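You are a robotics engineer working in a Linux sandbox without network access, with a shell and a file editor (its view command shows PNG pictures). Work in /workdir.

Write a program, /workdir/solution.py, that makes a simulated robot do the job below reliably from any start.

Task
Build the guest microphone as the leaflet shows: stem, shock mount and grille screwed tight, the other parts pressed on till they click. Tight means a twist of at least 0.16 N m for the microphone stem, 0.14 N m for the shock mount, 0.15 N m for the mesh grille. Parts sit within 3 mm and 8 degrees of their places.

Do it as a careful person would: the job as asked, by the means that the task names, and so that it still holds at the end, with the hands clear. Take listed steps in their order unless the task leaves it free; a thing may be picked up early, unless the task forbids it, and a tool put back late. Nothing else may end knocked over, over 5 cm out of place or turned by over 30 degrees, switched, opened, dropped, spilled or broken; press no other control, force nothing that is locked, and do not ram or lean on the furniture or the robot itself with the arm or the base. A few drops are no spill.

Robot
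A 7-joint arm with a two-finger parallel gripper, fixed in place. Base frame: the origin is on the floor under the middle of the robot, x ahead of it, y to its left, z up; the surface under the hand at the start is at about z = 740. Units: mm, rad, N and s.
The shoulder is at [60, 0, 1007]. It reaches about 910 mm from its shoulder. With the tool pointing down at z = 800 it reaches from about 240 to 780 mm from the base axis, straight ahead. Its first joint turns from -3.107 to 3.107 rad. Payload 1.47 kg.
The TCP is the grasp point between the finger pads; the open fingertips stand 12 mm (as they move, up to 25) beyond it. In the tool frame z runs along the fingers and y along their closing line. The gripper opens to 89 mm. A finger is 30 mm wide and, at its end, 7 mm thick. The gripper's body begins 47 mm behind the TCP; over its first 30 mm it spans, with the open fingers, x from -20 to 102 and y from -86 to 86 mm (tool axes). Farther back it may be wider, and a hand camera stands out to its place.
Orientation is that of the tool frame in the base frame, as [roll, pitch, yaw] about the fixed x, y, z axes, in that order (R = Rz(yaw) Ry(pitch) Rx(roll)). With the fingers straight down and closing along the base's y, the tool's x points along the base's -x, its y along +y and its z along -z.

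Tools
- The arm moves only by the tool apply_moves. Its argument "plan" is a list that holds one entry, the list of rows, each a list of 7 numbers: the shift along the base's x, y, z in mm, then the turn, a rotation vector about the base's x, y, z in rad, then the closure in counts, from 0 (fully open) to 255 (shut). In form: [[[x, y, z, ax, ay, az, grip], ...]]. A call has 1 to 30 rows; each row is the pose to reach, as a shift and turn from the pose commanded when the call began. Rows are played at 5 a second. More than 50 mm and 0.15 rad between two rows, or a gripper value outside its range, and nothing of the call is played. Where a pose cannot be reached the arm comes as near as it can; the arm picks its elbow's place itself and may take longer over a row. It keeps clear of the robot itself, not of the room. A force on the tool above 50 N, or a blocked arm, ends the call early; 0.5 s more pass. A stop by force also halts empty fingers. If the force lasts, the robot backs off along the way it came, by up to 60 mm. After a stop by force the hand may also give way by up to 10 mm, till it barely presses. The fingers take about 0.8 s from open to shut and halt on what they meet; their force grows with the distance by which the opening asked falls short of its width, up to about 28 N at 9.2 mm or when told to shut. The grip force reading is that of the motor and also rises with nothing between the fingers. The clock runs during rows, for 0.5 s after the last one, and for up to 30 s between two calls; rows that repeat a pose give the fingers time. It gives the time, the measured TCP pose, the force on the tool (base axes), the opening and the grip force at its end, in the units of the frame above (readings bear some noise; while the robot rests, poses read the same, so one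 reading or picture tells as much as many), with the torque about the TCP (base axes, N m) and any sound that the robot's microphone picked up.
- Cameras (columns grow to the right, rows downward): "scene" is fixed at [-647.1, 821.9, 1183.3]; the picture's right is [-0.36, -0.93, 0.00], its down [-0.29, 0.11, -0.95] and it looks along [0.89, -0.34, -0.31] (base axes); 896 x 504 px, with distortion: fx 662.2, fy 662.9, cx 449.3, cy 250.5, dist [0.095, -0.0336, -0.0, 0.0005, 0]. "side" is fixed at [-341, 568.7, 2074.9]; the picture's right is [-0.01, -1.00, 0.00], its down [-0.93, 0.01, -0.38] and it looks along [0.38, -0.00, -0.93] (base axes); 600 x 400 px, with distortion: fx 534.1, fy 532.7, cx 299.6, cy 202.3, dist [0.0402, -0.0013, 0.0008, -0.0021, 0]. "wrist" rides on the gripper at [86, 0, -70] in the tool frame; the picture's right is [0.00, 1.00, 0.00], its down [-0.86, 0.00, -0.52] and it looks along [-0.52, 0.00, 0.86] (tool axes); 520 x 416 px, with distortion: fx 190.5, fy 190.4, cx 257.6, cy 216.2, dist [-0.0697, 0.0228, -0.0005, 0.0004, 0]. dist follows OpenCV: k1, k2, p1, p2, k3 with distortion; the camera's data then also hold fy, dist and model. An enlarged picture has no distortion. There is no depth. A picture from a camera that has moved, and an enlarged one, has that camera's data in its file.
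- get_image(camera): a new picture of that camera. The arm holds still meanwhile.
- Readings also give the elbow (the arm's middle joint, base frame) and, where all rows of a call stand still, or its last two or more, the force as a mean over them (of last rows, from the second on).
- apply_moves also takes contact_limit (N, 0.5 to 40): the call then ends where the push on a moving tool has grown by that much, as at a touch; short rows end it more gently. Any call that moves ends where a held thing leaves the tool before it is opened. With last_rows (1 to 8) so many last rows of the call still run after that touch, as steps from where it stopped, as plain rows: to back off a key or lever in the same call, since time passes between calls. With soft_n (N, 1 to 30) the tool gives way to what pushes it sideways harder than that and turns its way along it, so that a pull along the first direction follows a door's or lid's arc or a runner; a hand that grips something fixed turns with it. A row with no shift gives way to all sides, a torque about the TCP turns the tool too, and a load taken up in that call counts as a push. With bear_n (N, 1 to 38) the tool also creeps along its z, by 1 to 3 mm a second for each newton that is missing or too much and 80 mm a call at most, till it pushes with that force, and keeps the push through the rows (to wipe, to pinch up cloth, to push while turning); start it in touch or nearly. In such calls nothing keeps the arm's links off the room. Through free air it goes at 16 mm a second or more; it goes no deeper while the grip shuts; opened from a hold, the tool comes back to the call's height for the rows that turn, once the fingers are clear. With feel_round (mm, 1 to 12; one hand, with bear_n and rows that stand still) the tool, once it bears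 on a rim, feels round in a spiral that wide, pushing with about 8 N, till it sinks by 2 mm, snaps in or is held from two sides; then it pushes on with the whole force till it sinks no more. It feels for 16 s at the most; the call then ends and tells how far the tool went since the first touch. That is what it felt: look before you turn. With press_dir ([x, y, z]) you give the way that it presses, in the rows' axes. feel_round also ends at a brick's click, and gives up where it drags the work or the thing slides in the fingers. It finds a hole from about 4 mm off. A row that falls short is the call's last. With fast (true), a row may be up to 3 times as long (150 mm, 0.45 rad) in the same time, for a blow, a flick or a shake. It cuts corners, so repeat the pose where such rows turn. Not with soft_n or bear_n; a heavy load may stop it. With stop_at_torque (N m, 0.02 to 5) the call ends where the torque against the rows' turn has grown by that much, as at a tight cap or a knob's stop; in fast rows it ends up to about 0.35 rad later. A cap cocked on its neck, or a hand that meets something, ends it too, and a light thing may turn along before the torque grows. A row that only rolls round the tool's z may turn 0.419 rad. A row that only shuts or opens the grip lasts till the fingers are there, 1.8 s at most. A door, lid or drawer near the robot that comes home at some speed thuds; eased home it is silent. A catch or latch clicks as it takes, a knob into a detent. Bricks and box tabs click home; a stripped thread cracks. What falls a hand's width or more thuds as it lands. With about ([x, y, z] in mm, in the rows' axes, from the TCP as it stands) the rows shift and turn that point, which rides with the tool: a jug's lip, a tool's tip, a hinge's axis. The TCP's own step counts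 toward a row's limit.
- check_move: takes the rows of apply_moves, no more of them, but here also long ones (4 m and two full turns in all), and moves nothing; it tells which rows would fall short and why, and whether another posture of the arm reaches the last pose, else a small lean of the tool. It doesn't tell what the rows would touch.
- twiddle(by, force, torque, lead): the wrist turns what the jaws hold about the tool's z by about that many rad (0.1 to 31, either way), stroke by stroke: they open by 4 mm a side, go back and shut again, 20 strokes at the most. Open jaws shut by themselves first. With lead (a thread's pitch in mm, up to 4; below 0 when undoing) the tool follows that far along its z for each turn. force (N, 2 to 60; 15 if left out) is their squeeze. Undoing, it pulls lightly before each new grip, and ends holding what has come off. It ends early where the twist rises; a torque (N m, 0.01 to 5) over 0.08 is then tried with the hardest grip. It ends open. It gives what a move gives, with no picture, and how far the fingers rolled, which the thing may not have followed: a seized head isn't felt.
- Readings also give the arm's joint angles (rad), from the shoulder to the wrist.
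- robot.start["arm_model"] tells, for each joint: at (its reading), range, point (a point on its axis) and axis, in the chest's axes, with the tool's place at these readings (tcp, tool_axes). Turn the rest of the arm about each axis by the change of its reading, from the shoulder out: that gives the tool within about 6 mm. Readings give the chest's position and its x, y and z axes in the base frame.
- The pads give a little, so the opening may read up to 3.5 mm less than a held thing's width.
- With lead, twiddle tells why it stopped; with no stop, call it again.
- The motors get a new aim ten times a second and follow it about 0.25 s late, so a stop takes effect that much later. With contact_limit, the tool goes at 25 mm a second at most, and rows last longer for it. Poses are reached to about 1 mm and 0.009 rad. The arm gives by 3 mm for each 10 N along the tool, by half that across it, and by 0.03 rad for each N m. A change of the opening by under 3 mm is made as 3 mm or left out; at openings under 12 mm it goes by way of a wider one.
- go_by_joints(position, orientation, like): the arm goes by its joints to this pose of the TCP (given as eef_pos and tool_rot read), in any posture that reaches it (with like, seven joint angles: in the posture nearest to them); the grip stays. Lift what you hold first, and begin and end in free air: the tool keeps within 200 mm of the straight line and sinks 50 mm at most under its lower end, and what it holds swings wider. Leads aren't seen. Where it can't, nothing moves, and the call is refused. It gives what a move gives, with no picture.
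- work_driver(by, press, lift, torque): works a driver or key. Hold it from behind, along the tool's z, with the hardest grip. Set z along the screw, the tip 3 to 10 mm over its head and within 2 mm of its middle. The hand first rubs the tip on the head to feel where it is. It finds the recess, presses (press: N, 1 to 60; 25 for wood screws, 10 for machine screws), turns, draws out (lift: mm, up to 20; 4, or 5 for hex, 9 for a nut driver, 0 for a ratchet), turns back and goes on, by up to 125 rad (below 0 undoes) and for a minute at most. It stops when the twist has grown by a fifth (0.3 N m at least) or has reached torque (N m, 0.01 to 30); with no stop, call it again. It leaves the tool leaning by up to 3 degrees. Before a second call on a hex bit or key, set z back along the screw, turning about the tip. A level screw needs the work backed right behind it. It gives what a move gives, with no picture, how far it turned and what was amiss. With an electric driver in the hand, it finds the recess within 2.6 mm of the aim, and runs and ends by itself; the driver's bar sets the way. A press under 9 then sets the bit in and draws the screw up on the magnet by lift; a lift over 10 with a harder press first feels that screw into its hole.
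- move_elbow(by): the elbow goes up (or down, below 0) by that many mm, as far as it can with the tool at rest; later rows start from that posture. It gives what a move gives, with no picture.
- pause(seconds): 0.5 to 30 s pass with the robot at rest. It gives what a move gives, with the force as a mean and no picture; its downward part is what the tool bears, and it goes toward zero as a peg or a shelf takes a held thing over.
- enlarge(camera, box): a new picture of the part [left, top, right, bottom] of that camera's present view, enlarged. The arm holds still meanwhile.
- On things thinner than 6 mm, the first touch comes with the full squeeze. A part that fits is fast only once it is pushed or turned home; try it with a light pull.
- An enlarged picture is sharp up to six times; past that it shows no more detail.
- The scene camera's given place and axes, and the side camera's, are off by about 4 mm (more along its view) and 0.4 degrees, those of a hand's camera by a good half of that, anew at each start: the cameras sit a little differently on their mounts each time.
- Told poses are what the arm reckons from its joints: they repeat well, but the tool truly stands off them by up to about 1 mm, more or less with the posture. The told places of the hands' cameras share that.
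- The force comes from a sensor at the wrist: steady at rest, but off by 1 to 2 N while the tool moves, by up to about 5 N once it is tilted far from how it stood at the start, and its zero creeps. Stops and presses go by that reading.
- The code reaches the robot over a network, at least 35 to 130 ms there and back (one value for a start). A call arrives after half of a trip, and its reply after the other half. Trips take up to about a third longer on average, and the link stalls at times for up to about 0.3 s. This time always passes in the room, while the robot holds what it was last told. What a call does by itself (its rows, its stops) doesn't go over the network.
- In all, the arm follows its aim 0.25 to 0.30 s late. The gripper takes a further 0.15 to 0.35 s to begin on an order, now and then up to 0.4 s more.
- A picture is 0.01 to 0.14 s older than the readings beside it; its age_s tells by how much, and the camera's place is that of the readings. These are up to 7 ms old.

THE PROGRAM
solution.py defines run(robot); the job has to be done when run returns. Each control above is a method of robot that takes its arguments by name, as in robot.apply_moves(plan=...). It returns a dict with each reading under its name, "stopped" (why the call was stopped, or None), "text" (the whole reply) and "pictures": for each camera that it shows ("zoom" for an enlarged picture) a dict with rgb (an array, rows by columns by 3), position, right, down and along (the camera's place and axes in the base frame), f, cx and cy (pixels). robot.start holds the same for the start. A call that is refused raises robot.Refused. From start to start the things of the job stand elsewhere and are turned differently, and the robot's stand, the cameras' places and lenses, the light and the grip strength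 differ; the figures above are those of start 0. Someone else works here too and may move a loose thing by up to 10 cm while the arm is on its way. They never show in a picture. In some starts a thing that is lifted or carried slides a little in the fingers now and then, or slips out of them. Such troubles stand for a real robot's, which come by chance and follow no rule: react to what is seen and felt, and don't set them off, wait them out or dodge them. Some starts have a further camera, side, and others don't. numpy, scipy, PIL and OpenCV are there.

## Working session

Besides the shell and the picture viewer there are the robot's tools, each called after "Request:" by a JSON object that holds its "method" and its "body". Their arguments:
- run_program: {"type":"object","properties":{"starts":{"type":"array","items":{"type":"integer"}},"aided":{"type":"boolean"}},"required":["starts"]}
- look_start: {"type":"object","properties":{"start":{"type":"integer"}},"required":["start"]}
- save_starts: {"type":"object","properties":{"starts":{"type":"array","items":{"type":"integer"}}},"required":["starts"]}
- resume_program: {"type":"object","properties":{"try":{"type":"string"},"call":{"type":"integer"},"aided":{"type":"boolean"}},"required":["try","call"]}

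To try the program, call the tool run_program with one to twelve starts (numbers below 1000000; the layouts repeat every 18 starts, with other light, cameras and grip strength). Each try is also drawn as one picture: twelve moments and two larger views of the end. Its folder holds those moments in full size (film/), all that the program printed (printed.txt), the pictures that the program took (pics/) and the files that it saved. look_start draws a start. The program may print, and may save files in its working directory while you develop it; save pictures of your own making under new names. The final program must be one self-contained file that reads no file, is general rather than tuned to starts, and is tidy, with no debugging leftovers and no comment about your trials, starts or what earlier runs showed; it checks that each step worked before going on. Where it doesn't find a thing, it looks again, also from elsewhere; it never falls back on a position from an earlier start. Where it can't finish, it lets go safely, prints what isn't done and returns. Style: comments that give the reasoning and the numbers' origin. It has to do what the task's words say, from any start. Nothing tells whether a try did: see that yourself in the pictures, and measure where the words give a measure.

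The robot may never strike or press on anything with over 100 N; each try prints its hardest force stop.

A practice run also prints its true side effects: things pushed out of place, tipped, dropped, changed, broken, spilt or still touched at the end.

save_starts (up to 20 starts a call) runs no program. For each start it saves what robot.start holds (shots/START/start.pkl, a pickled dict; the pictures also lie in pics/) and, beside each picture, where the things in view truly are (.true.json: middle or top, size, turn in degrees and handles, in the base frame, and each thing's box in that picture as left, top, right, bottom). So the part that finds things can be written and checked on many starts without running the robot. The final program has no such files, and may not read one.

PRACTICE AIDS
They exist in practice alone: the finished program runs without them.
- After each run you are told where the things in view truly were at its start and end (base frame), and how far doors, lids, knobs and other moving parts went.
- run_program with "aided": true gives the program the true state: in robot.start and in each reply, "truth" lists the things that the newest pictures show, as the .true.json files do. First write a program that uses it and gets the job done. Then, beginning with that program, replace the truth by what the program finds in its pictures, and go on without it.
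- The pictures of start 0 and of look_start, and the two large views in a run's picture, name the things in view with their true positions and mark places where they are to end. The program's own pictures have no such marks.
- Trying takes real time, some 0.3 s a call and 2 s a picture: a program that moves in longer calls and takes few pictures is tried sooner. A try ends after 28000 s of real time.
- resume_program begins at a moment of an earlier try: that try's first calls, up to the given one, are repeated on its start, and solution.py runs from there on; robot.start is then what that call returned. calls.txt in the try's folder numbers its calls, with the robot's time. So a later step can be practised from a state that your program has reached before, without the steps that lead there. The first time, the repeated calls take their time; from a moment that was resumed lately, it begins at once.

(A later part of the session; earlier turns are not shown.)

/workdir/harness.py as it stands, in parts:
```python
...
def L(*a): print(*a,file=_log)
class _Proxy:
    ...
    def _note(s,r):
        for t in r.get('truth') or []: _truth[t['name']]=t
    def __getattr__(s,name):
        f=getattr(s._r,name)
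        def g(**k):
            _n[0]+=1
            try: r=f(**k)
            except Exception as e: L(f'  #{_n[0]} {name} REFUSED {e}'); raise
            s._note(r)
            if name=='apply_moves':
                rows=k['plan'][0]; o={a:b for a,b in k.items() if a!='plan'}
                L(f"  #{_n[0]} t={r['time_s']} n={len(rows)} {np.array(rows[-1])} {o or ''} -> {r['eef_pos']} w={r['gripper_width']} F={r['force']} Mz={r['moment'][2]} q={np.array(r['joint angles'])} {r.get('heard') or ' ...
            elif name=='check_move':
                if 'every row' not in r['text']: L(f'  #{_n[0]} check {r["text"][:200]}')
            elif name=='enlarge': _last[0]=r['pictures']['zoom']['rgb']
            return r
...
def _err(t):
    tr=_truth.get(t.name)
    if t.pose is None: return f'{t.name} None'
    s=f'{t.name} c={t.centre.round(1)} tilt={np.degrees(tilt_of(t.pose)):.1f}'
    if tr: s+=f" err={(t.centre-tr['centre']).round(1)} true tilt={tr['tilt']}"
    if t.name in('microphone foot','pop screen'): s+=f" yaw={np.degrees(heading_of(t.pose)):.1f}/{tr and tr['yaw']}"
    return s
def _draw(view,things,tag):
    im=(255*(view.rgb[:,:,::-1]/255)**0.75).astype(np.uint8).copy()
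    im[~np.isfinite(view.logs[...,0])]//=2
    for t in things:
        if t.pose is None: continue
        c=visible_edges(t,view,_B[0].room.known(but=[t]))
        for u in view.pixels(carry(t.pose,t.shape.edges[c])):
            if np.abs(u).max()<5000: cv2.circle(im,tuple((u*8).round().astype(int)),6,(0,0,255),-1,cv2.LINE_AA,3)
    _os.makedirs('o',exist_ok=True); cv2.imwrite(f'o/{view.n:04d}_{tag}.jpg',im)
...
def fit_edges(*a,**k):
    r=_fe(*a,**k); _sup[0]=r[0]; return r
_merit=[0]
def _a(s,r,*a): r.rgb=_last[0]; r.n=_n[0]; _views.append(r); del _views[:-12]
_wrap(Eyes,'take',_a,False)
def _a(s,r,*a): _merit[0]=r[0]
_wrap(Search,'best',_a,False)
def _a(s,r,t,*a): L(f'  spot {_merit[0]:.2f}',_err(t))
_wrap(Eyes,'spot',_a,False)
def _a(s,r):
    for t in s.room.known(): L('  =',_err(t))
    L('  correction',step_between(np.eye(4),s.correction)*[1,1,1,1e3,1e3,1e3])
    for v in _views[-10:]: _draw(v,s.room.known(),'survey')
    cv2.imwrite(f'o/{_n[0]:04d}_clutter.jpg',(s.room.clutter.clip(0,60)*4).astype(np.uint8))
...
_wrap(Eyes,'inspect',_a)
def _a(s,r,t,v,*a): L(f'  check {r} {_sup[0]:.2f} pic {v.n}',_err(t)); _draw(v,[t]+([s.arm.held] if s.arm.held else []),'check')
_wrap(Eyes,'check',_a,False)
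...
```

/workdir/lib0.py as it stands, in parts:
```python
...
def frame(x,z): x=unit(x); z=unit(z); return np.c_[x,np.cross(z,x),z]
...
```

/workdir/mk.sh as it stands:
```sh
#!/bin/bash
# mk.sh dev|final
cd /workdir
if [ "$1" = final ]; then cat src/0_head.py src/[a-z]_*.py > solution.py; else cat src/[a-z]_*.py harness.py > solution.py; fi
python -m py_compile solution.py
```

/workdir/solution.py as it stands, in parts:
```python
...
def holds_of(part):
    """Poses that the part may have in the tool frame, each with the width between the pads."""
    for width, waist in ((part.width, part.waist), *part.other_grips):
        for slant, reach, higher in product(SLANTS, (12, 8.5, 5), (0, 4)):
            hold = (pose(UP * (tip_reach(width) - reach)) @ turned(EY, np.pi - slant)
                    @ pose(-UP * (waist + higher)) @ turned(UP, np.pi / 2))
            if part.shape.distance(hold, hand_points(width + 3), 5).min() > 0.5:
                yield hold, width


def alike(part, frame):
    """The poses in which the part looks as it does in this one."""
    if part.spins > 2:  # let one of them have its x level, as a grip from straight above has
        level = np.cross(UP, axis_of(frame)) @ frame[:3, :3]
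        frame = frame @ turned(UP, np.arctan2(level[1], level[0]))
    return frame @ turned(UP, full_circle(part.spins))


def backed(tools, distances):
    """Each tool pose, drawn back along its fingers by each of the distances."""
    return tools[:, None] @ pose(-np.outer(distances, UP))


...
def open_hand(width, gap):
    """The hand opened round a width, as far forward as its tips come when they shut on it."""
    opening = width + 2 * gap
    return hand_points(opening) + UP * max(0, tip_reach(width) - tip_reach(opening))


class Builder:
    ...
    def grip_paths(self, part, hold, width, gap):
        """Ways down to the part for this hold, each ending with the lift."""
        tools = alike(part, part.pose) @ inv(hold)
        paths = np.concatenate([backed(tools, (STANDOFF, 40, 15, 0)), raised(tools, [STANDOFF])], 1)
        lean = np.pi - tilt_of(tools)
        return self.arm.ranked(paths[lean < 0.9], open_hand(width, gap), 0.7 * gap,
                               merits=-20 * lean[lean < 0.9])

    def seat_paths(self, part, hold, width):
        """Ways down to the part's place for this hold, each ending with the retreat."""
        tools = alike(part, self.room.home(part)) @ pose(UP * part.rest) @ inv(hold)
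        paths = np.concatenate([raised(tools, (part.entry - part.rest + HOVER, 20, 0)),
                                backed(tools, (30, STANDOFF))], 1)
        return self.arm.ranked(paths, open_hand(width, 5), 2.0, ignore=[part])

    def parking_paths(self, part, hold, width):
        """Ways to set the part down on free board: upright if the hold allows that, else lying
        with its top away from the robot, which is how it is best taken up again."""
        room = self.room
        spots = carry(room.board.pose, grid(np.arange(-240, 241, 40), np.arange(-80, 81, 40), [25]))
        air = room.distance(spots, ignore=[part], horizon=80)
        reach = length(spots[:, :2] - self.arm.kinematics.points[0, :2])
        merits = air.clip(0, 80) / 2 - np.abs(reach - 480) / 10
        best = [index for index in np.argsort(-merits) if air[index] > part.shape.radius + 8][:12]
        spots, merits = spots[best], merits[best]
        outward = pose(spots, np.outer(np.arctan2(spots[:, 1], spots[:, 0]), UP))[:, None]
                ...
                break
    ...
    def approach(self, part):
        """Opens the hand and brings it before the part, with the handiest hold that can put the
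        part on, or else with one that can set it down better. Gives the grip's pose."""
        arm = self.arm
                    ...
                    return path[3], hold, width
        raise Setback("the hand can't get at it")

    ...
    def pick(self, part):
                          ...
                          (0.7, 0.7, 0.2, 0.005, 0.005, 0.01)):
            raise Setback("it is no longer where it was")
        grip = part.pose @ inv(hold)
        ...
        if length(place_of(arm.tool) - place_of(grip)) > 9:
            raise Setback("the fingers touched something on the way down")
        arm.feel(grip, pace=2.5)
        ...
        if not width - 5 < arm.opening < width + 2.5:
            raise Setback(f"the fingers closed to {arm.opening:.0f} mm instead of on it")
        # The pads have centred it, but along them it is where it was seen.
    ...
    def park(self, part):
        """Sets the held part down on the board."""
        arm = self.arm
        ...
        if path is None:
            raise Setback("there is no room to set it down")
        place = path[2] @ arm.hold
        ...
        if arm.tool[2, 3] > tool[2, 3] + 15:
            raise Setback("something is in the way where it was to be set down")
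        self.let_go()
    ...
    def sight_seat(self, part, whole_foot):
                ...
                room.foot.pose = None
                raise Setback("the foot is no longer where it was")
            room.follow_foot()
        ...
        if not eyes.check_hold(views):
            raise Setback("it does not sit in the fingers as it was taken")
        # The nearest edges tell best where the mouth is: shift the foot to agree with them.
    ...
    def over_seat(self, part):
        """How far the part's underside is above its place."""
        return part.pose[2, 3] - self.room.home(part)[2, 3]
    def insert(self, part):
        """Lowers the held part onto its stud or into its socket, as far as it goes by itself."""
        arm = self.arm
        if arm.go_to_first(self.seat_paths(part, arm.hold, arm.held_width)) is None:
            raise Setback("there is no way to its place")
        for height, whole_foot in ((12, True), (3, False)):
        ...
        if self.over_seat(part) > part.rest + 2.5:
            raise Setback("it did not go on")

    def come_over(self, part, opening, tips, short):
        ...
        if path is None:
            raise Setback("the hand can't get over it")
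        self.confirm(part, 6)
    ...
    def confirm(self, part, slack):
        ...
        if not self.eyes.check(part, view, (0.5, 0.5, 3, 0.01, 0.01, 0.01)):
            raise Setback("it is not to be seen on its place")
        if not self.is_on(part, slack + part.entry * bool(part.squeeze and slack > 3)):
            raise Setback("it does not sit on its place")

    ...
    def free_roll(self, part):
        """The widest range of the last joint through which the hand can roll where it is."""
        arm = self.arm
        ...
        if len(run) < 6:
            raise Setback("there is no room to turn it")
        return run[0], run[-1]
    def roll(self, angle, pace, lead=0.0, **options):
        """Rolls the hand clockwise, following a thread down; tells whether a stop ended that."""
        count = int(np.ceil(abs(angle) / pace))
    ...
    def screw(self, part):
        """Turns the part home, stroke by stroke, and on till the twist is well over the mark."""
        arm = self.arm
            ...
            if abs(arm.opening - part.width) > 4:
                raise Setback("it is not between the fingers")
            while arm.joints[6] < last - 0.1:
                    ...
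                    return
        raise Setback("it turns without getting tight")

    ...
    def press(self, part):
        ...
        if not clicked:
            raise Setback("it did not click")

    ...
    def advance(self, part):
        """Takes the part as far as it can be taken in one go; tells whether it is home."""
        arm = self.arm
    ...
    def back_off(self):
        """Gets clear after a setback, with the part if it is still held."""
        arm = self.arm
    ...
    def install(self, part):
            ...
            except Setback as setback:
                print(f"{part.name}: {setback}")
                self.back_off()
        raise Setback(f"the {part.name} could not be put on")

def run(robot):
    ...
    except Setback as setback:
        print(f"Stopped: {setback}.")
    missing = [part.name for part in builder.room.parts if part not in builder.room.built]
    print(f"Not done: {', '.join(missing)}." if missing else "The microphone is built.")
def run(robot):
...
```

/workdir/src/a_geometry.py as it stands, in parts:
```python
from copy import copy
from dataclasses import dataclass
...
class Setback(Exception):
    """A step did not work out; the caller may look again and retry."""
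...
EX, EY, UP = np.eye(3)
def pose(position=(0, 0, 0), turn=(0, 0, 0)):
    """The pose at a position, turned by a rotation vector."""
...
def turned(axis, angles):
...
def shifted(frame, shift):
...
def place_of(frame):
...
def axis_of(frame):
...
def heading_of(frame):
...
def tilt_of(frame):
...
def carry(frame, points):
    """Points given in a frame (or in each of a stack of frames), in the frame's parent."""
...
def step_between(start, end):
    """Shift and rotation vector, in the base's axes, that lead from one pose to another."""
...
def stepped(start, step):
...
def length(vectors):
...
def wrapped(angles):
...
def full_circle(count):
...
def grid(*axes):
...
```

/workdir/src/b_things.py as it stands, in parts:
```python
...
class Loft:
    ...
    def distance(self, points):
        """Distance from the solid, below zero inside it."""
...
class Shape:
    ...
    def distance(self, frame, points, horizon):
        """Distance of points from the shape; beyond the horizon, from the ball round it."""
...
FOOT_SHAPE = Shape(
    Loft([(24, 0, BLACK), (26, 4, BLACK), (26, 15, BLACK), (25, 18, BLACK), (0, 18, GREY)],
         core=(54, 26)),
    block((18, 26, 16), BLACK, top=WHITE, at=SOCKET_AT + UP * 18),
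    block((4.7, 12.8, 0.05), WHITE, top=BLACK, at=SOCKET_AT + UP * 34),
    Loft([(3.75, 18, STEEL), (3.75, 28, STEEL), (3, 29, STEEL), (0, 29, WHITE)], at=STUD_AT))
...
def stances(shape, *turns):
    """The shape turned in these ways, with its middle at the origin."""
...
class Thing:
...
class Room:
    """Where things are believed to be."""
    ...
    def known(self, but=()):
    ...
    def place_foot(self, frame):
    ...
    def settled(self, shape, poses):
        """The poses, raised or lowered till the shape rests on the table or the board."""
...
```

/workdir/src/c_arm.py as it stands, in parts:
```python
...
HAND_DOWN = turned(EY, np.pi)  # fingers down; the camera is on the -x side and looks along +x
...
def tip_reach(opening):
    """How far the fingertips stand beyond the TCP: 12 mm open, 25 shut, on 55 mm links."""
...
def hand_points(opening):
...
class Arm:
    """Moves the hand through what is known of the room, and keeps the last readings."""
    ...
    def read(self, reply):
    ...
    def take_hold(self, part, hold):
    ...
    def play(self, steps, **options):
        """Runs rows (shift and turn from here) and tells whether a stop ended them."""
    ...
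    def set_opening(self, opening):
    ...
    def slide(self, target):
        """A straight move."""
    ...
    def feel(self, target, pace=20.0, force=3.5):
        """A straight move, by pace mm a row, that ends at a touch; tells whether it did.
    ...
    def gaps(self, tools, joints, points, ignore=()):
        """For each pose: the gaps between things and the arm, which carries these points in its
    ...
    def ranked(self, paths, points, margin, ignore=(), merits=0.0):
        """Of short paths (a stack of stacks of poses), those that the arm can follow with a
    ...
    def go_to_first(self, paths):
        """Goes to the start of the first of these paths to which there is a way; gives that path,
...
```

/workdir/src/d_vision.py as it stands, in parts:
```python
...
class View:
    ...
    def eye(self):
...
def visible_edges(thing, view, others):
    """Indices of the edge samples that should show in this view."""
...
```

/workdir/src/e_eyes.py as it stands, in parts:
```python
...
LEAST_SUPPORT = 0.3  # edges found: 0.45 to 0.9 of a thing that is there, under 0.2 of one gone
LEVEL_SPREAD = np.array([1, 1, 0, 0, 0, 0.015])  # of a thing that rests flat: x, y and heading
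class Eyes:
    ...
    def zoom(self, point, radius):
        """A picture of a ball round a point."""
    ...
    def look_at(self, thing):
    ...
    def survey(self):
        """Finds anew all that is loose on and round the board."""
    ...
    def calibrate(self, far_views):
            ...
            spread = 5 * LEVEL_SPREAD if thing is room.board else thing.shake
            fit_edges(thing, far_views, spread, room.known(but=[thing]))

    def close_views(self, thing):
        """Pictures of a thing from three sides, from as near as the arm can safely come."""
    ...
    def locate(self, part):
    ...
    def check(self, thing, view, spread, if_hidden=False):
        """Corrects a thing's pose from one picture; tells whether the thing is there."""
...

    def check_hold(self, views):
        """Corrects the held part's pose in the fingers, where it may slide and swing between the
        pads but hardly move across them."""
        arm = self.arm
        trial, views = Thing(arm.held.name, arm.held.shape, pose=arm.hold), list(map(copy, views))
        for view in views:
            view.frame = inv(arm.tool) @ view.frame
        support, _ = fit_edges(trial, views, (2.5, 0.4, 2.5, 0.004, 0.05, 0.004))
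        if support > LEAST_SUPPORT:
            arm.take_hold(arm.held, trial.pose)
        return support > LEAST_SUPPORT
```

```bash
cd /workdir && python - <<'E'
def sub(f,a,b,n=1):
    s=open(f).read(); assert s.count(a)>=1,(f,a); open(f,'w').write(s.replace(a,b) if n==0 else s.replace(a,b,n))
Ee='src/e_eyes.py'
s=open(Ee).read(); i=s.index("    def check_hold(")
s=s[:i]+'''    def check_hold(self, views):
        """Corrects the held part's pose in the fingers, where it may have slid and swung between
        the pads, but hardly moved across them. Tells whether it was made out."""
        arm, views = self.arm, list(map(copy, views))
        for view in views:
            view.frame = inv(arm.tool) @ view.frame
        for strides in ([(0, 0, 0), *(7 * np.eye(3)), *(-7 * np.eye(3))], grid(*[[-12, 0, 12]] * 3)):
            results = []
            for x, swing, z in strides:  # a swing of 1 moves an edge at 50 mm by 1 mm
                start = pose((x, 0, z), EY * swing / 50) @ arm.hold
                trial = Thing(arm.held.name, arm.held.shape, pose=start)
                support, _ = fit_edges(trial, views, (2.5, 0.4, 2.5, 0.004, 0.05, 0.004))
                results.append((np.nan_to_num(support) - 0.004 * length((x, swing, z)), trial.pose))
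            support, hold = max(results, key=lambda result: result[0])
            if support > 1.5 * LEAST_SUPPORT:
                break
        if support > LEAST_SUPPORT:
            arm.take_hold(arm.held, hold)
        return support > LEAST_SUPPORT
'''
open(Ee,'w').write(s)
sub(Ee,'''            fit_edges(thing, far_views, spread, room.known(but=[thing]))
''','''            fit_edges(thing, far_views, spread, room.known(but=[thing]))
        room.holder.pose = room.parts[-1].pose
''')
E
cat > src/f_job.py <<'E'


# ----------------------------------------------------------------------------------------------
# The job
# ----------------------------------------------------------------------------------------------

STANDOFF = 70.0  # the hand stops this far back from a grip, to look once more
HOVER = 45.0  # from this far over its entry, a held part does not hide what it goes on
ROLL_LIMIT = 2.7  # strokes stay 0.35 rad short of the last joint's stops
TURNS = 3  # of each thread
DOWNWARD = [0, 0, -1]
# Angles between the fingers and a part's axis, the handiest first. Over 0 the camera is towards
# the part's top; at 65 a lying part is taken with little lean, and stood up with the hand clear.
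SLANTS = np.radians([0, -10, -20, -30, 15, 30, 40, 65, 78, 90, -90, 115, 140, 155])


def holds_of(part):
    """Poses that the part may have in the tool frame, each with the width between the pads."""
    spins = (0.5,) if part.round else (0.5, -0.5)
    for width, waist in ((part.width, part.waist), *part.other_grips):
        for slant, reach, higher, spin in product(SLANTS, (12, 8.5, 5), (0, 4), spins):
            hold = (pose(UP * (tip_reach(width) - reach)) @ turned(EY, np.pi - slant)
                    @ pose(-UP * (waist + higher)) @ turned(UP, np.pi * spin))
            if part.shape.distance(hold, hand_points(width + 3), 5).min() > 0.5:
                yield hold, width


def alike(part, frame):
    """The poses in which the part looks as it does in this one."""
    if not part.round:
        return frame[None]
    level = np.cross(UP, axis_of(frame)) @ frame[:3, :3]  # as x lies in a grip from above
    return frame @ turned(UP, np.arctan2(level[1], level[0]) + full_circle(32))


def backed(tools, distances):
    """Each tool pose, drawn back along its fingers by each of the distances."""
    return tools[:, None] @ pose(-np.outer(distances, UP))


def raised(tools, heights):
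    return shifted(tools[:, None], np.outer(heights, UP))


def open_hand(width, gap):
    """The hand opened round a width, as far forward as its tips come when they shut on it."""
    opening = width + 2 * gap
    return hand_points(opening) + UP * max(0, tip_reach(width) - tip_reach(opening))


class Builder:
    def __init__(self, robot):
        self.room = Room()
        self.arm = Arm(robot, self.room)
        self.eyes = Eyes(robot, self.arm, self.room)

    # Planning

    def grip_paths(self, part, hold, width, gap):
        """Ways down to the part for this hold, each ending with the lift."""
        tools = alike(part, part.pose) @ inv(hold)
        paths = np.concatenate([backed(tools, (STANDOFF, 40, 15, 0)), raised(tools, [STANDOFF])], 1)
        lean = np.pi - tilt_of(tools)
        return self.arm.ranked(paths[lean < 0.9], open_hand(width, gap), 0.7 * gap,
                               merits=-20 * lean[lean < 0.9])

    def seat_paths(self, part, hold, width):
        """Ways down to the part's place for this hold, each ending with the retreat."""
        tools = alike(part, self.room.home(part)) @ pose(UP * part.rest) @ inv(hold)
        paths = np.concatenate([raised(tools, (part.entry - part.rest + HOVER, 20, 0)),
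                                backed(tools, (30, STANDOFF))], 1)
        return self.arm.ranked(paths, open_hand(width, 5), 2.0, ignore=[part])

    def parking_paths(self, part, hold, width):
        """Ways to set the part down on free board: upright if the hold allows that, else lying
        with its top away from the robot, which is how it is best taken up again."""
        room = self.room
        spots = carry(room.board.pose, grid(np.arange(-240, 241, 40), np.arange(-80, 81, 40), [25]))
        air = room.distance(spots, ignore=[part], horizon=80)
        reach = length(spots[:, :2] - self.arm.kinematics.points[0, :2])
        merits = air.clip(0, 80) / 2 - np.abs(reach - 480) / 10
        best = [index for index in np.argsort(-merits) if air[index] > part.shape.radius + 8][:12]
        spots, merits = spots[best], merits[best]
        outward = pose(spots, np.outer(np.arctan2(spots[:, 1], spots[:, 0]), UP))[:, None]
        lying = turned(UP, np.linspace(-1.5, 1.5, 7)) @ turned(EY, np.pi / 2)
        both_ways_up = lying[:, None] @ turned(UP, np.array([0.5, -0.5]) * np.pi)
        for turns in (turned(UP, full_circle(16)), both_ways_up):
            poses = room.settled(part.shape, outward @ stances(part.shape, turns))
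            tools = poses.reshape(-1, 4, 4) @ inv(hold)
            paths = np.concatenate([raised(tools, (STANDOFF, 30, 0)), backed(tools, [STANDOFF])], 1)
            paths = self.arm.ranked(paths, open_hand(width, 5), 6, ignore=[part],
                                    merits=np.repeat(merits, poses.shape[1]))
            if len(paths):
                break
        return paths

    def approach(self, part):
        """Opens the hand and brings it before the part, with the handiest hold that can put the
        part on, or else with one that can set it down better. Gives the grip's pose."""
        arm = self.arm
        for onward, gap, (hold, width) in product((self.seat_paths, self.parking_paths), (8, 4),
                                                  holds_of(part)):
            paths = self.grip_paths(part, hold, width, gap)
            if len(paths) and len(onward(part, hold, width)):
                arm.set_opening(width + 2 * gap)
                path = arm.go_to_first(paths)
                if path is not None:
                    return path[3], hold, width
        raise Setback("the hand can't get at it")

    # Taking and leaving

    def pick(self, part):
        arm, eyes = self.arm, self.eyes
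        grip, hold, width = self.approach(part)
        part.pose = grip @ hold
        if not eyes.check(part, eyes.look_at(part), (0.7, 0.7, 0.2, 0.005, 0.005, 0.01)):
            raise Setback("it is no longer where it was")
        grip = part.pose @ inv(hold)
        arm.slide(grip @ pose(-UP * (STANDOFF - 10)))
        arm.feel(grip @ pose(-UP * 6))
        if length(place_of(arm.tool) - place_of(grip)) > 9:
            raise Setback("the fingers touched something on the way down")
        arm.feel(grip, pace=2.5)
        arm.set_opening(part.squeeze)
        # The pads give by up to 3.5 mm, and the foam is squeezed by as much.
        if not width - 5 < arm.opening < width + 2.5:
            raise Setback(f"the fingers closed to {arm.opening:.0f} mm instead of on it")
        # The pads have centred it, but along them it is where it was seen.
        off = step_between(hold, inv(arm.tool) @ part.pose) * (1, 0, 1, 0, 1, 0)
        arm.take_hold(part, stepped(hold, off))
        arm.held_width = width
        arm.slide(shifted(arm.tool, UP * 30))

    def let_go(self):
        """Opens the fingers by 5 mm a side and draws them back along their length."""
        arm = self.arm
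        arm.held = None
        arm.set_opening(max(arm.held_width, arm.opening) + 10)
        arm.slide(arm.tool @ pose(-UP * STANDOFF))

    def park(self, part):
        """Sets the held part down on the board."""
        arm = self.arm
        path = arm.go_to_first(self.parking_paths(part, arm.hold, arm.held_width))
        if path is None:
            raise Setback("there is no room to set it down")
        place = path[2] @ arm.hold
        self.eyes.check_hold([self.eyes.look_at(part)])
        tool = place @ inv(arm.hold)
        arm.slide(shifted(tool, UP * (STANDOFF - 10)))
        if not arm.feel(shifted(tool, UP * 8)):
            arm.feel(shifted(tool, -UP * 6), pace=1.5)
        if arm.tool[2, 3] > tool[2, 3] + 15:
            self.room.place_foot(None)  # so that all is looked for anew
            raise Setback("something is in the way where it was to be set down")
        self.let_go()

    # Putting a part on

    def sight_seat(self, part, whole_foot):
        """Measures, in the same pictures, the held part and what it is to go on. Gives the tool's
        pose in which the part is home."""
        room, eyes = self.room, self.eyes
        ends = np.stack([place_of(room.home(part)) + UP * part.entry, place_of(part.pose)])
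        close = eyes.zoom(ends.mean(0), length(ends[1] - ends[0]) / 3 + 32)
        if not eyes.check_hold([close, eyes.look_at(part)]):
            raise Setback("it does not sit in the fingers as it was taken")
        if whole_foot:
            there = eyes.check(room.foot, eyes.look_at(room.foot), 2 * LEVEL_SPREAD, if_hidden=True)
            room.place_foot(room.foot.pose if there else None)
            if not there:
                raise Setback("the foot is no longer where it was")
        # The nearest edges tell best where the mouth is: shift the foot to agree with them.
        below = copy([room.foot, *(room.built if part.round else [])][-1])
        before = place_of(below.pose)
        eyes.check(below, close, (0.5, 0.5, 0, 0, 0, 0))
        room.place_foot(shifted(room.foot.pose, place_of(below.pose) - before))
        homes = alike(part, room.home(part))
        home = homes[np.argmin(length(step_between(part.pose, homes)[:, 3:]))]
        return home @ inv(self.arm.hold)

    def over_seat(self, part):
        """How far the part's underside is above its place."""
        return part.pose[2, 3] - self.room.home(part)[2, 3]

    def insert(self, part):
        """Lowers the held part onto its stud or into its socket, as far as it goes by itself."""
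        arm = self.arm
        if arm.go_to_first(self.seat_paths(part, arm.hold, arm.held_width)) is None:
            raise Setback("there is no way to its place")
        for height, whole_foot in ((12, True), (3, False)):
            tool = self.sight_seat(part, whole_foot)
            change = step_between(arm.tool, tool)
            if length(change[:2]) > 15 or length(change[3:]) > 0.2:  # more than the plan allows for
                raise Setback("it has shifted in the fingers")
            arm.slide(shifted(tool, UP * (part.entry + height)))
        arm.slide(shifted(tool, UP * (part.entry + 3)))  # once more, to take up the arm's play
        if part.squeeze:
            # Squeezed, the foam binds just under the grille's dome. Let go, it slides on.
            with suppress(Slipped):
                arm.feel(shifted(tool, UP * (part.entry - 10)), pace=1.0, force=1.5)
            self.let_go()
            part.pose = shifted(self.room.home(part), UP * part.rest)
            return
        if not arm.feel(shifted(tool, -UP * 4), pace=1.5):
            self.room.place_foot(None)
            raise Setback("it met nothing where its place was")
        if self.over_seat(part) > part.rest + 2.5 and part.round:
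            arm.play(np.zeros((3, 6)), bear_n=8, feel_round=4, press_dir=DOWNWARD)
        if self.over_seat(part) > part.rest + 2.5:
            raise Setback("it did not go on")

    def is_on(self, part):
        """Whether the part is on its place, fast or not. Its height is seen to about 3 mm."""
        off = place_of(part.pose) - place_of(self.room.home(part))
        highest = part.entry if part.squeeze else part.rest + 3.5
        return length(off[:2]) < 4 and -5 < off[2] < highest and tilt_of(part.pose) < 0.14

    def confirm(self, part):
        if not self.eyes.check(part, self.eyes.look_at(part), (0.7, 0.7, 1.5, 0.01, 0.01, 0.01)):
            raise Setback("it is not to be seen on its place")
        if not self.is_on(part):
            raise Setback("it does not sit on its place")

    def come_over(self, part, opening, tips):
        """Brings the fingers over a part that is on its place, along its axis, and checks that it
        is there. Gives the tool's pose with the fingertips at a height over its underside."""
        arm = self.arm
        place = place_of(part.pose) + UP * (tips + tip_reach(opening))
        tools = pose(place, np.outer(full_circle(16), UP)) @ HAND_DOWN
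        arm.set_opening(opening)
        path = arm.go_to_first(
            arm.ranked(raised(tools, (STANDOFF, 30, 0)), hand_points(opening), 2, ignore=[part]))
        if path is None:
            raise Setback("the hand can't get over it")
        before = place_of(part.pose)
        self.confirm(part)
        return shifted(path[-1], (place_of(part.pose) - before) * (1, 1, 0))

    # Making it fast

    def free_roll(self, part):
        """The widest range of the last joint through which the hand can roll where it is."""
        arm = self.arm
        angles = np.linspace(-ROLL_LIMIT, ROLL_LIMIT, 37)
        tools = arm.tool @ turned(UP, angles - arm.joints[6])
        joints = np.tile(arm.joints, (len(angles), 1))
        free = arm.gaps(tools, joints, hand_points(part.width + 10), [part])[0].min(1) > 2
        here = np.argmin(np.abs(angles - arm.joints[6]))
        run = angles[free & (np.cumsum(~free) == np.cumsum(~free)[here])]
        if len(run) < 6:
            raise Setback("there is no room to turn it")
        return run[0], run[-1]

    def roll(self, angle, pace, lead=0.0, **options):
        """Rolls the hand clockwise, following a thread down; tells whether a stop ended that."""
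        count = int(np.ceil(abs(angle) / pace))
        angles = np.arange(1, count + 1) / count * angle
        return self.arm.play(np.outer(angles, [0, 0, -lead / (2 * np.pi), 0, 0, -1]), **options)

    def screw(self, part):
        """Turns the part home, stroke by stroke, and on till the twist is well over the mark."""
        arm = self.arm
        tips = part.waist - 12
        if arm.held and tilt_of(arm.hold) > np.pi - 0.1:
            arm.held = None
        else:
            if arm.held:
                self.let_go()
            if arm.feel(self.come_over(part, part.width + 12, tips + 1)):
                raise Setback("the fingers touched something on the way down")
        first, last = self.free_roll(part)
        axis, arm.held_width = place_of(arm.tool) * (1, 1, 0), part.width
        turned_by, creep, twists = 0.0, 0, [0.0]
        while turned_by < 2 * np.pi * (TURNS + 2):
            arm.set_opening(part.width + 10)
            while arm.joints[6] > first + 0.15:
                self.roll(max(first - arm.joints[6], -2.9), 0.4)
            left = max(0, TURNS - turned_by / (2 * np.pi)) * part.lead
            height = self.room.home(part)[2, 3] + left + tips + tip_reach(part.width)
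            arm.slide(pose(axis + UP * height, UP * (heading_of(arm.tool) + np.pi)) @ HAND_DOWN)
            unloaded = arm.reply["moment"][2]
            arm.set_opening(0)
            if abs(arm.opening - part.width) > 4:
                raise Setback("it is not between the fingers")
            while arm.joints[6] < last - 0.1:
                start, heading = arm.joints[6], heading_of(arm.tool)
                if creep:  # the twist rises over a third of a radian, up to a hard stop
                    self.roll(0.035, 1, part.lead)
                    creep -= 1
                elif self.roll(min(last - start, 2.9), 0.4 if turned_by < 13 else 0.1, part.lead,
                               stop_at_torque=0.08):
                    creep = 8
                turned_by += wrapped(heading - heading_of(arm.tool))
                twists.append(arm.reply["moment"][2] - unloaded)
                if twists[-1] > 0.07:
                    creep = 4
                # Readings scatter by about 0.02 N m, hence two of them and a third to spare.
                if min(twists[-2:]) > 1.35 * part.twist or twists[-1] > 2.5 * part.twist:
                    self.let_go()
                    return
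        raise Setback("it turns without getting tight")

    def bear_down(self, travel):
        """Presses ever harder, up to the most that a push fit needs, while the hand sinks by less
        than the travel; tells whether the part clicked."""
        arm, clicks, top = self.arm, self.arm.clicks, self.arm.tool[2, 3]
        for force in (6, 11, 16, 21, 26, 31):
            arm.play(np.zeros((7, 6)), bear_n=force, soft_n=1, press_dir=DOWNWARD)
            if arm.clicks > clicks or top - arm.tool[2, 3] > travel:
                break
        # The arm has given by 3 mm for each 10 N; take that back, so that it does not jump.
        arm.play([[0, 0, 0.3 * arm.reply["force"][2], 0, 0, 0]] * 2)
        return arm.clicks > clicks

    def press(self, part):
        """Presses the part home: in the grip or, if it slides in that, with the fingertips."""
        arm = self.arm
        if arm.held:
            arm.held = None
            clicked = self.bear_down(part.rest + 1)
            self.let_go()
            if clicked:
                return
        tool = self.come_over(part, part.pin, part.crown)
        depth = self.over_seat(part)
        if not arm.feel(shifted(tool, UP * 6)):
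            arm.feel(shifted(tool, -UP * (depth + 5)), pace=1.5)
        clicked = self.bear_down(depth + 8)
        arm.slide(shifted(arm.tool, UP * STANDOFF))
        if not clicked:
            raise Setback("it did not click")

    # The whole

    def advance(self, part):
        """Takes the part as far as it can be taken in one go; tells whether it is home."""
        arm = self.arm
        if self.room.foot.pose is None or self.eyes.correction is None:
            self.eyes.survey()
        if not arm.held:
            self.eyes.locate(part)
            if not self.is_on(part):
                self.pick(part)
        if arm.held:
            if not len(self.seat_paths(part, arm.hold, arm.held_width)):
                self.park(part)
                return False
            self.insert(part)
        if part.twist:
            self.screw(part)
        else:
            self.press(part)
        part.pose = self.room.home(part)
        self.confirm(part)
        return True

    def back_off(self):
        """Gets clear after a setback, with the part if it is still held."""
        arm = self.arm
        with suppress(Setback):
            if not arm.held:
                arm.set_opening(arm.opening + 12)
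            arm.feel(shifted(arm.tool, UP * 45), force=10)

    def install(self, part):
        for _ in range(8):
            try:
                if self.advance(part):
                    self.room.built.append(part)
                    self.room.place_foot(self.room.foot.pose)
                    return
            except Setback as setback:
                print(f"{part.name}: {setback}")
                self.back_off()
        raise Setback(f"the {part.name} could not be put on")


def run(robot):
    builder = Builder(robot)
    try:
        for part in builder.room.parts:
            builder.install(part)
    except Setback as setback:
        print(f"Stopped: {setback}.")
    missing = [part.name for part in builder.room.parts if part not in builder.room.built]
    print(f"Not done: {', '.join(missing)}." if missing else "The microphone is built.")
E
sed -i 's/^from copy import copy/from contextlib import suppress\nfrom copy import copy/' src/a_geometry.py
python - <<'E'
def sub(f,a,b,n=1):
    s=open(f).read(); assert s.count(a)>=1,(f,a); open(f,'w').write(s.replace(a,b) if n==0 else s.replace(a,b,n))
H='/workdir/harness.py'
sub(H,"""        for t in r.get('truth') or []: _truth[t['name']]=t""","""        for t in r.get('truth') or []:
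            o=_truth.get(t['name']); _truth[t['name']]=t
            if o and np.linalg.norm(np.subtract(o['centre'],t['centre']))>8 and not(_B[0] and _B[0].arm.held and _B[0].arm.held.name==t['name']): L(f"  TRUTH {t['name']} {o['centre']} -> {t['centre']} tilt {t['tilt']} at #{_n[0]}")""")
sub(H,"if name=='apply_moves':\n                rows=k['plan'][0]; o={a:b for a,b in k.items() if a!='plan'}","if name in('apply_moves','move_elbow'):\n                rows=k.get('plan',[[[0]]])[0]; o={a:b for a,b in k.items() if a not in('plan','press_dir')}")
sub(H,"def _a(s,r,t,*a): L(f'  spot {_merit[0]:.2f}',_err(t))","""def _a(s,r,t,*a):
    t=copy(t); t.pose=r
    if t.name=='microphone foot': t.shape=FOOT_SHAPE
    L(f'  spot {_merit[0]:.2f} {_merit[1]:.2f}',_err(t))""")
sub(H,"_merit=[0]","_merit=[0,0]")
sub(H,"def _a(s,r,*a): _merit[0]=r[0]","def _a(s,r,*a): _merit[1]=_merit[0]; _merit[0]=r[0]")
sub(H,"def _a(s,r,t,v,*a): L(","def _a(s,r,t,v,*a,**k): L(")
sub(H,"for v in _views[-10:]: _draw(v,s.room.known(),'survey')","for v in _views[-12:]: _draw(v,s.room.known(),'survey')")
sub(H,"        c=visible_edges(t,view,_B[0].room.known(but=[t]))","        c=visible_edges(t,view,[o for o in _B[0].room.known() if o.name!=t.name])")
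sub(H,"    if t.pose is None: return","    if t is None: return 'none'\n    if t.pose is None: return")
E
./mk.sh dev
```

```text
(no output)
```

Request:
{"method": "run_program", "body": {"starts": [0,11,2,3], "aided": true}}

```text
start 0: the program ran to its end; ended at 589 s after 381 calls; force stops 0; side effects: gmic grille is still touched; picture: runs/023_start0/film.png
truly, at the start (base frame, mm): microphone stem middle [41.0, 680.0, 759.0], turned -1.0 degrees; shock mount middle [-55.0, 522.0, 765.0], turned -155.0 degrees; microphone body middle [64.0, 468.0, 767.0], turned 21.0 degrees; microphone capsule middle [233.0, 404.0, 757.0], turned -137.0 degrees; mesh grille middle [377.0, 409.0, 769.0], turned -71.0 degrees; foam cover middle [268.0, 308.0, 775.0], turned 138.0 degrees; pop screen middle [4.0, 739.0, 857.0], turned -45.0 degrees; green work board middle [138.0, 534.0, 751.0], turned -45.0 degrees; microphone foot middle [166.0, 562.0, 763.0], turned -45.0 degrees
truly, at the end (base frame, mm): microphone stem middle [184.0, 534.0, 799.0], turned 1.0 degrees; shock mount middle [184.0, 534.0, 846.0], turned 145.0 degrees; microphone body middle [184.0, 534.0, 890.0], turned -8.0 degrees; microphone capsule middle [183.0, 534.0, 940.0], turned -152.0 degrees; mesh grille middle [178.0, 528.0, 952.0], turned -105.0 degrees; foam cover middle [268.0, 308.0, 775.0], turned 138.0 degrees; pop screen middle [3.0, 739.0, 857.0], turned -45.0 degrees; microphone foot middle [166.0, 556.0, 763.0], turned -52.0 degrees; green work board middle [138.0, 534.0, 751.0], turned -45.0 degrees; guest microphone leaflet middle [358.0, 812.0, 873.0], turned -50.0 degrees
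mesh grille: it has shifted in the fingers
mesh grille: it did not go on
mesh grille: it did not go on
mesh grille: it did not go on
mesh grille: it did not go on
mesh grille: it has shifted in the fingers
mesh grille: it did not go on
mesh grille: it did not go on
Stopped: the mesh grille could not be put on.
Not done: mesh grille, foam cover, pop screen.

start 11: the program ran to its end; ended at 700 s after 410 calls; force stops 0; side effects: gmic grille is still touched; picture: runs/023_start11/film.png
truly, at the start (base frame, mm): microphone stem middle [366.0, 98.0, 759.0], turned 115.0 degrees; shock mount middle [325.0, 308.0, 768.0], turned 18.0 degrees; microphone body middle [438.0, -56.0, 767.0], turned -46.0 degrees; microphone capsule middle [302.0, 102.0, 757.0], turned 140.0 degrees; mesh grille middle [528.0, -114.0, 769.0], turned -18.0 degrees; foam cover middle [400.0, -174.0, 775.0], turned 100.0 degrees; pop screen middle [475.0, 320.0, 857.0], turned -90.0 degrees; microphone foot middle [465.0, 80.0, 763.0], turned -90.0 degrees; green work board middle [425.0, 80.0, 751.0], turned -90.0 degrees
truly, at the end (base frame, mm): microphone stem middle [460.0, 46.0, 799.0], turned -53.0 degrees; shock mount middle [460.0, 46.0, 846.0], turned -6.0 degrees; microphone body middle [458.0, 44.0, 931.0], turned 157.0 degrees; microphone capsule middle [457.0, 44.0, 981.0], turned 160.0 degrees; mesh grille middle [457.0, 44.0, 989.0], turned -7.0 degrees; foam cover middle [400.0, -174.0, 775.0], turned 100.0 degrees; pop screen middle [475.0, 320.0, 857.0], turned -90.0 degrees; microphone foot middle [462.0, 74.0, 763.0], turned -95.0 degrees; green work board middle [425.0, 80.0, 751.0], turned -90.0 degrees; guest microphone leaflet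 middle [711.0, 100.0, 873.0], turned -79.0 degrees
shock mount: it is no longer where it was
mesh grille: it did not go on
mesh grille: it did not go on
mesh grille: it did not go on
mesh grille: it did not go on
mesh grille: it did not go on
mesh grille: it did not go on
mesh grille: it did not go on
mesh grille: it did not go on
Stopped: the mesh grille could not be put on.
Not done: mesh grille, foam cover, pop screen.

start 2: the program ran to its end; ended at 2482 s after 736 calls; force stops 0; side effects: none; picture: runs/023_start2/film.png
truly, at the start (base frame, mm): microphone stem middle [90.0, 581.0, 759.0], turned -156.0 degrees; shock mount middle [138.0, 675.0, 768.0], turned -45.0 degrees; microphone body middle [166.0, 445.0, 767.0], turned 3.0 degrees; microphone capsule middle [281.0, 634.0, 757.0], turned 155.0 degrees; mesh grille middle [473.0, 350.0, 763.0], turned 81.0 degrees; foam cover middle [310.0, 257.0, 775.0], turned -60.0 degrees; pop screen middle [74.0, 739.0, 857.0], turned -45.0 degrees; green work board middle [209.0, 534.0, 751.0], turned -45.0 degrees; microphone foot middle [237.0, 562.0, 763.0], turned -45.0 degrees
truly, at the end (base frame, mm): microphone stem middle [258.0, 540.0, 799.0], turned -2.0 degrees; shock mount middle [258.0, 540.0, 846.0], turned -71.0 degrees; microphone body middle [258.0, 540.0, 890.0], turned -158.0 degrees; microphone capsule middle [258.0, 540.0, 940.0], turned 120.0 degrees; mesh grille middle [258.0, 540.0, 945.0], turned 85.0 degrees; foam cover middle [253.0, 539.0, 984.0], turned 8.0 degrees; pop screen middle [74.0, 739.0, 857.0], turned -45.0 degrees; microphone foot middle [239.0, 560.0, 763.0], turned -46.0 degrees; green work board middle [209.0, 534.0, 751.0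], turned -45.0 degrees
mesh grille: it has shifted in the fingers
mesh grille: it did not go on
mesh grille: it is not to be seen on its place
foam cover: it slipped out of the fingers
foam cover: it slipped out of the fingers
foam cover: it has shifted in the fingers
foam cover: it is not to be seen on its place
foam cover: the hand can't get at it
foam cover: the hand can't get near enough to see it
foam cover: the hand can't get near enough to see it
foam cover: the hand can't get near enough to see it
Stopped: the foam cover could not be put on.
Not done: foam cover, pop screen.

start 3: the program ran to its end; ended at 444 s after 272 calls; force stops 0; side effects: none; picture: runs/023_start3/film.png
truly, at the start (base frame, mm): microphone stem middle [396.0, 270.0, 759.0], turned 80.0 degrees; shock mount middle [576.0, 239.0, 762.0], turned 143.0 degrees; microphone body middle [305.0, -65.0, 767.0], turned 132.0 degrees; microphone capsule middle [406.0, 21.0, 757.0], turned -45.0 degrees; mesh grille middle [539.0, -133.0, 769.0], turned -156.0 degrees; foam cover middle [374.0, -149.0, 775.0], turned 165.0 degrees; pop screen middle [475.0, 370.0, 857.0], turned -90.0 degrees; microphone foot middle [465.0, 130.0, 763.0], turned -90.0 degrees; green work board middle [425.0, 130.0, 751.0], turned -90.0 degrees; guest microphone leaflet middle [748.0, 149.0, 873.0], turned -85.0 degrees
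truly, at the end (base frame, mm): microphone stem middle [396.0, 270.0, 759.0], turned 80.0 degrees; shock mount middle [576.0, 239.0, 762.0], turned 143.0 degrees; microphone body middle [305.0, -65.0, 767.0], turned 132.0 degrees; microphone capsule middle [406.0, 21.0, 757.0], turned -45.0 degrees; mesh grille middle [539.0, -133.0, 769.0], turned -156.0 degrees; foam cover middle [374.0, -149.0, 775.0], turned 165.0 degrees; pop screen middle [475.0, 370.0, 857.0], turned -90.0 degrees; microphone foot middle [465.0, 130.0, 763.0], turned -90.0 degrees; green work board middle [425.0, 130.0, 751.0], turned -90.0 degrees; guest microphone leaflet middle [748.0, 149.0, 873.0], turned -85.0 degrees
microphone stem: the foot has moved
microphone stem: the foot has moved
microphone stem: the foot has moved
microphone stem: the foot has moved
microphone stem: the foot has moved
microphone stem: the foot has moved
microphone stem: the foot has moved
microphone stem: the foot has moved
Stopped: the microphone stem could not be put on.
Not done: microphone stem, shock mount, microphone body, microphone capsule, mesh grille, foam cover, pop screen.
```

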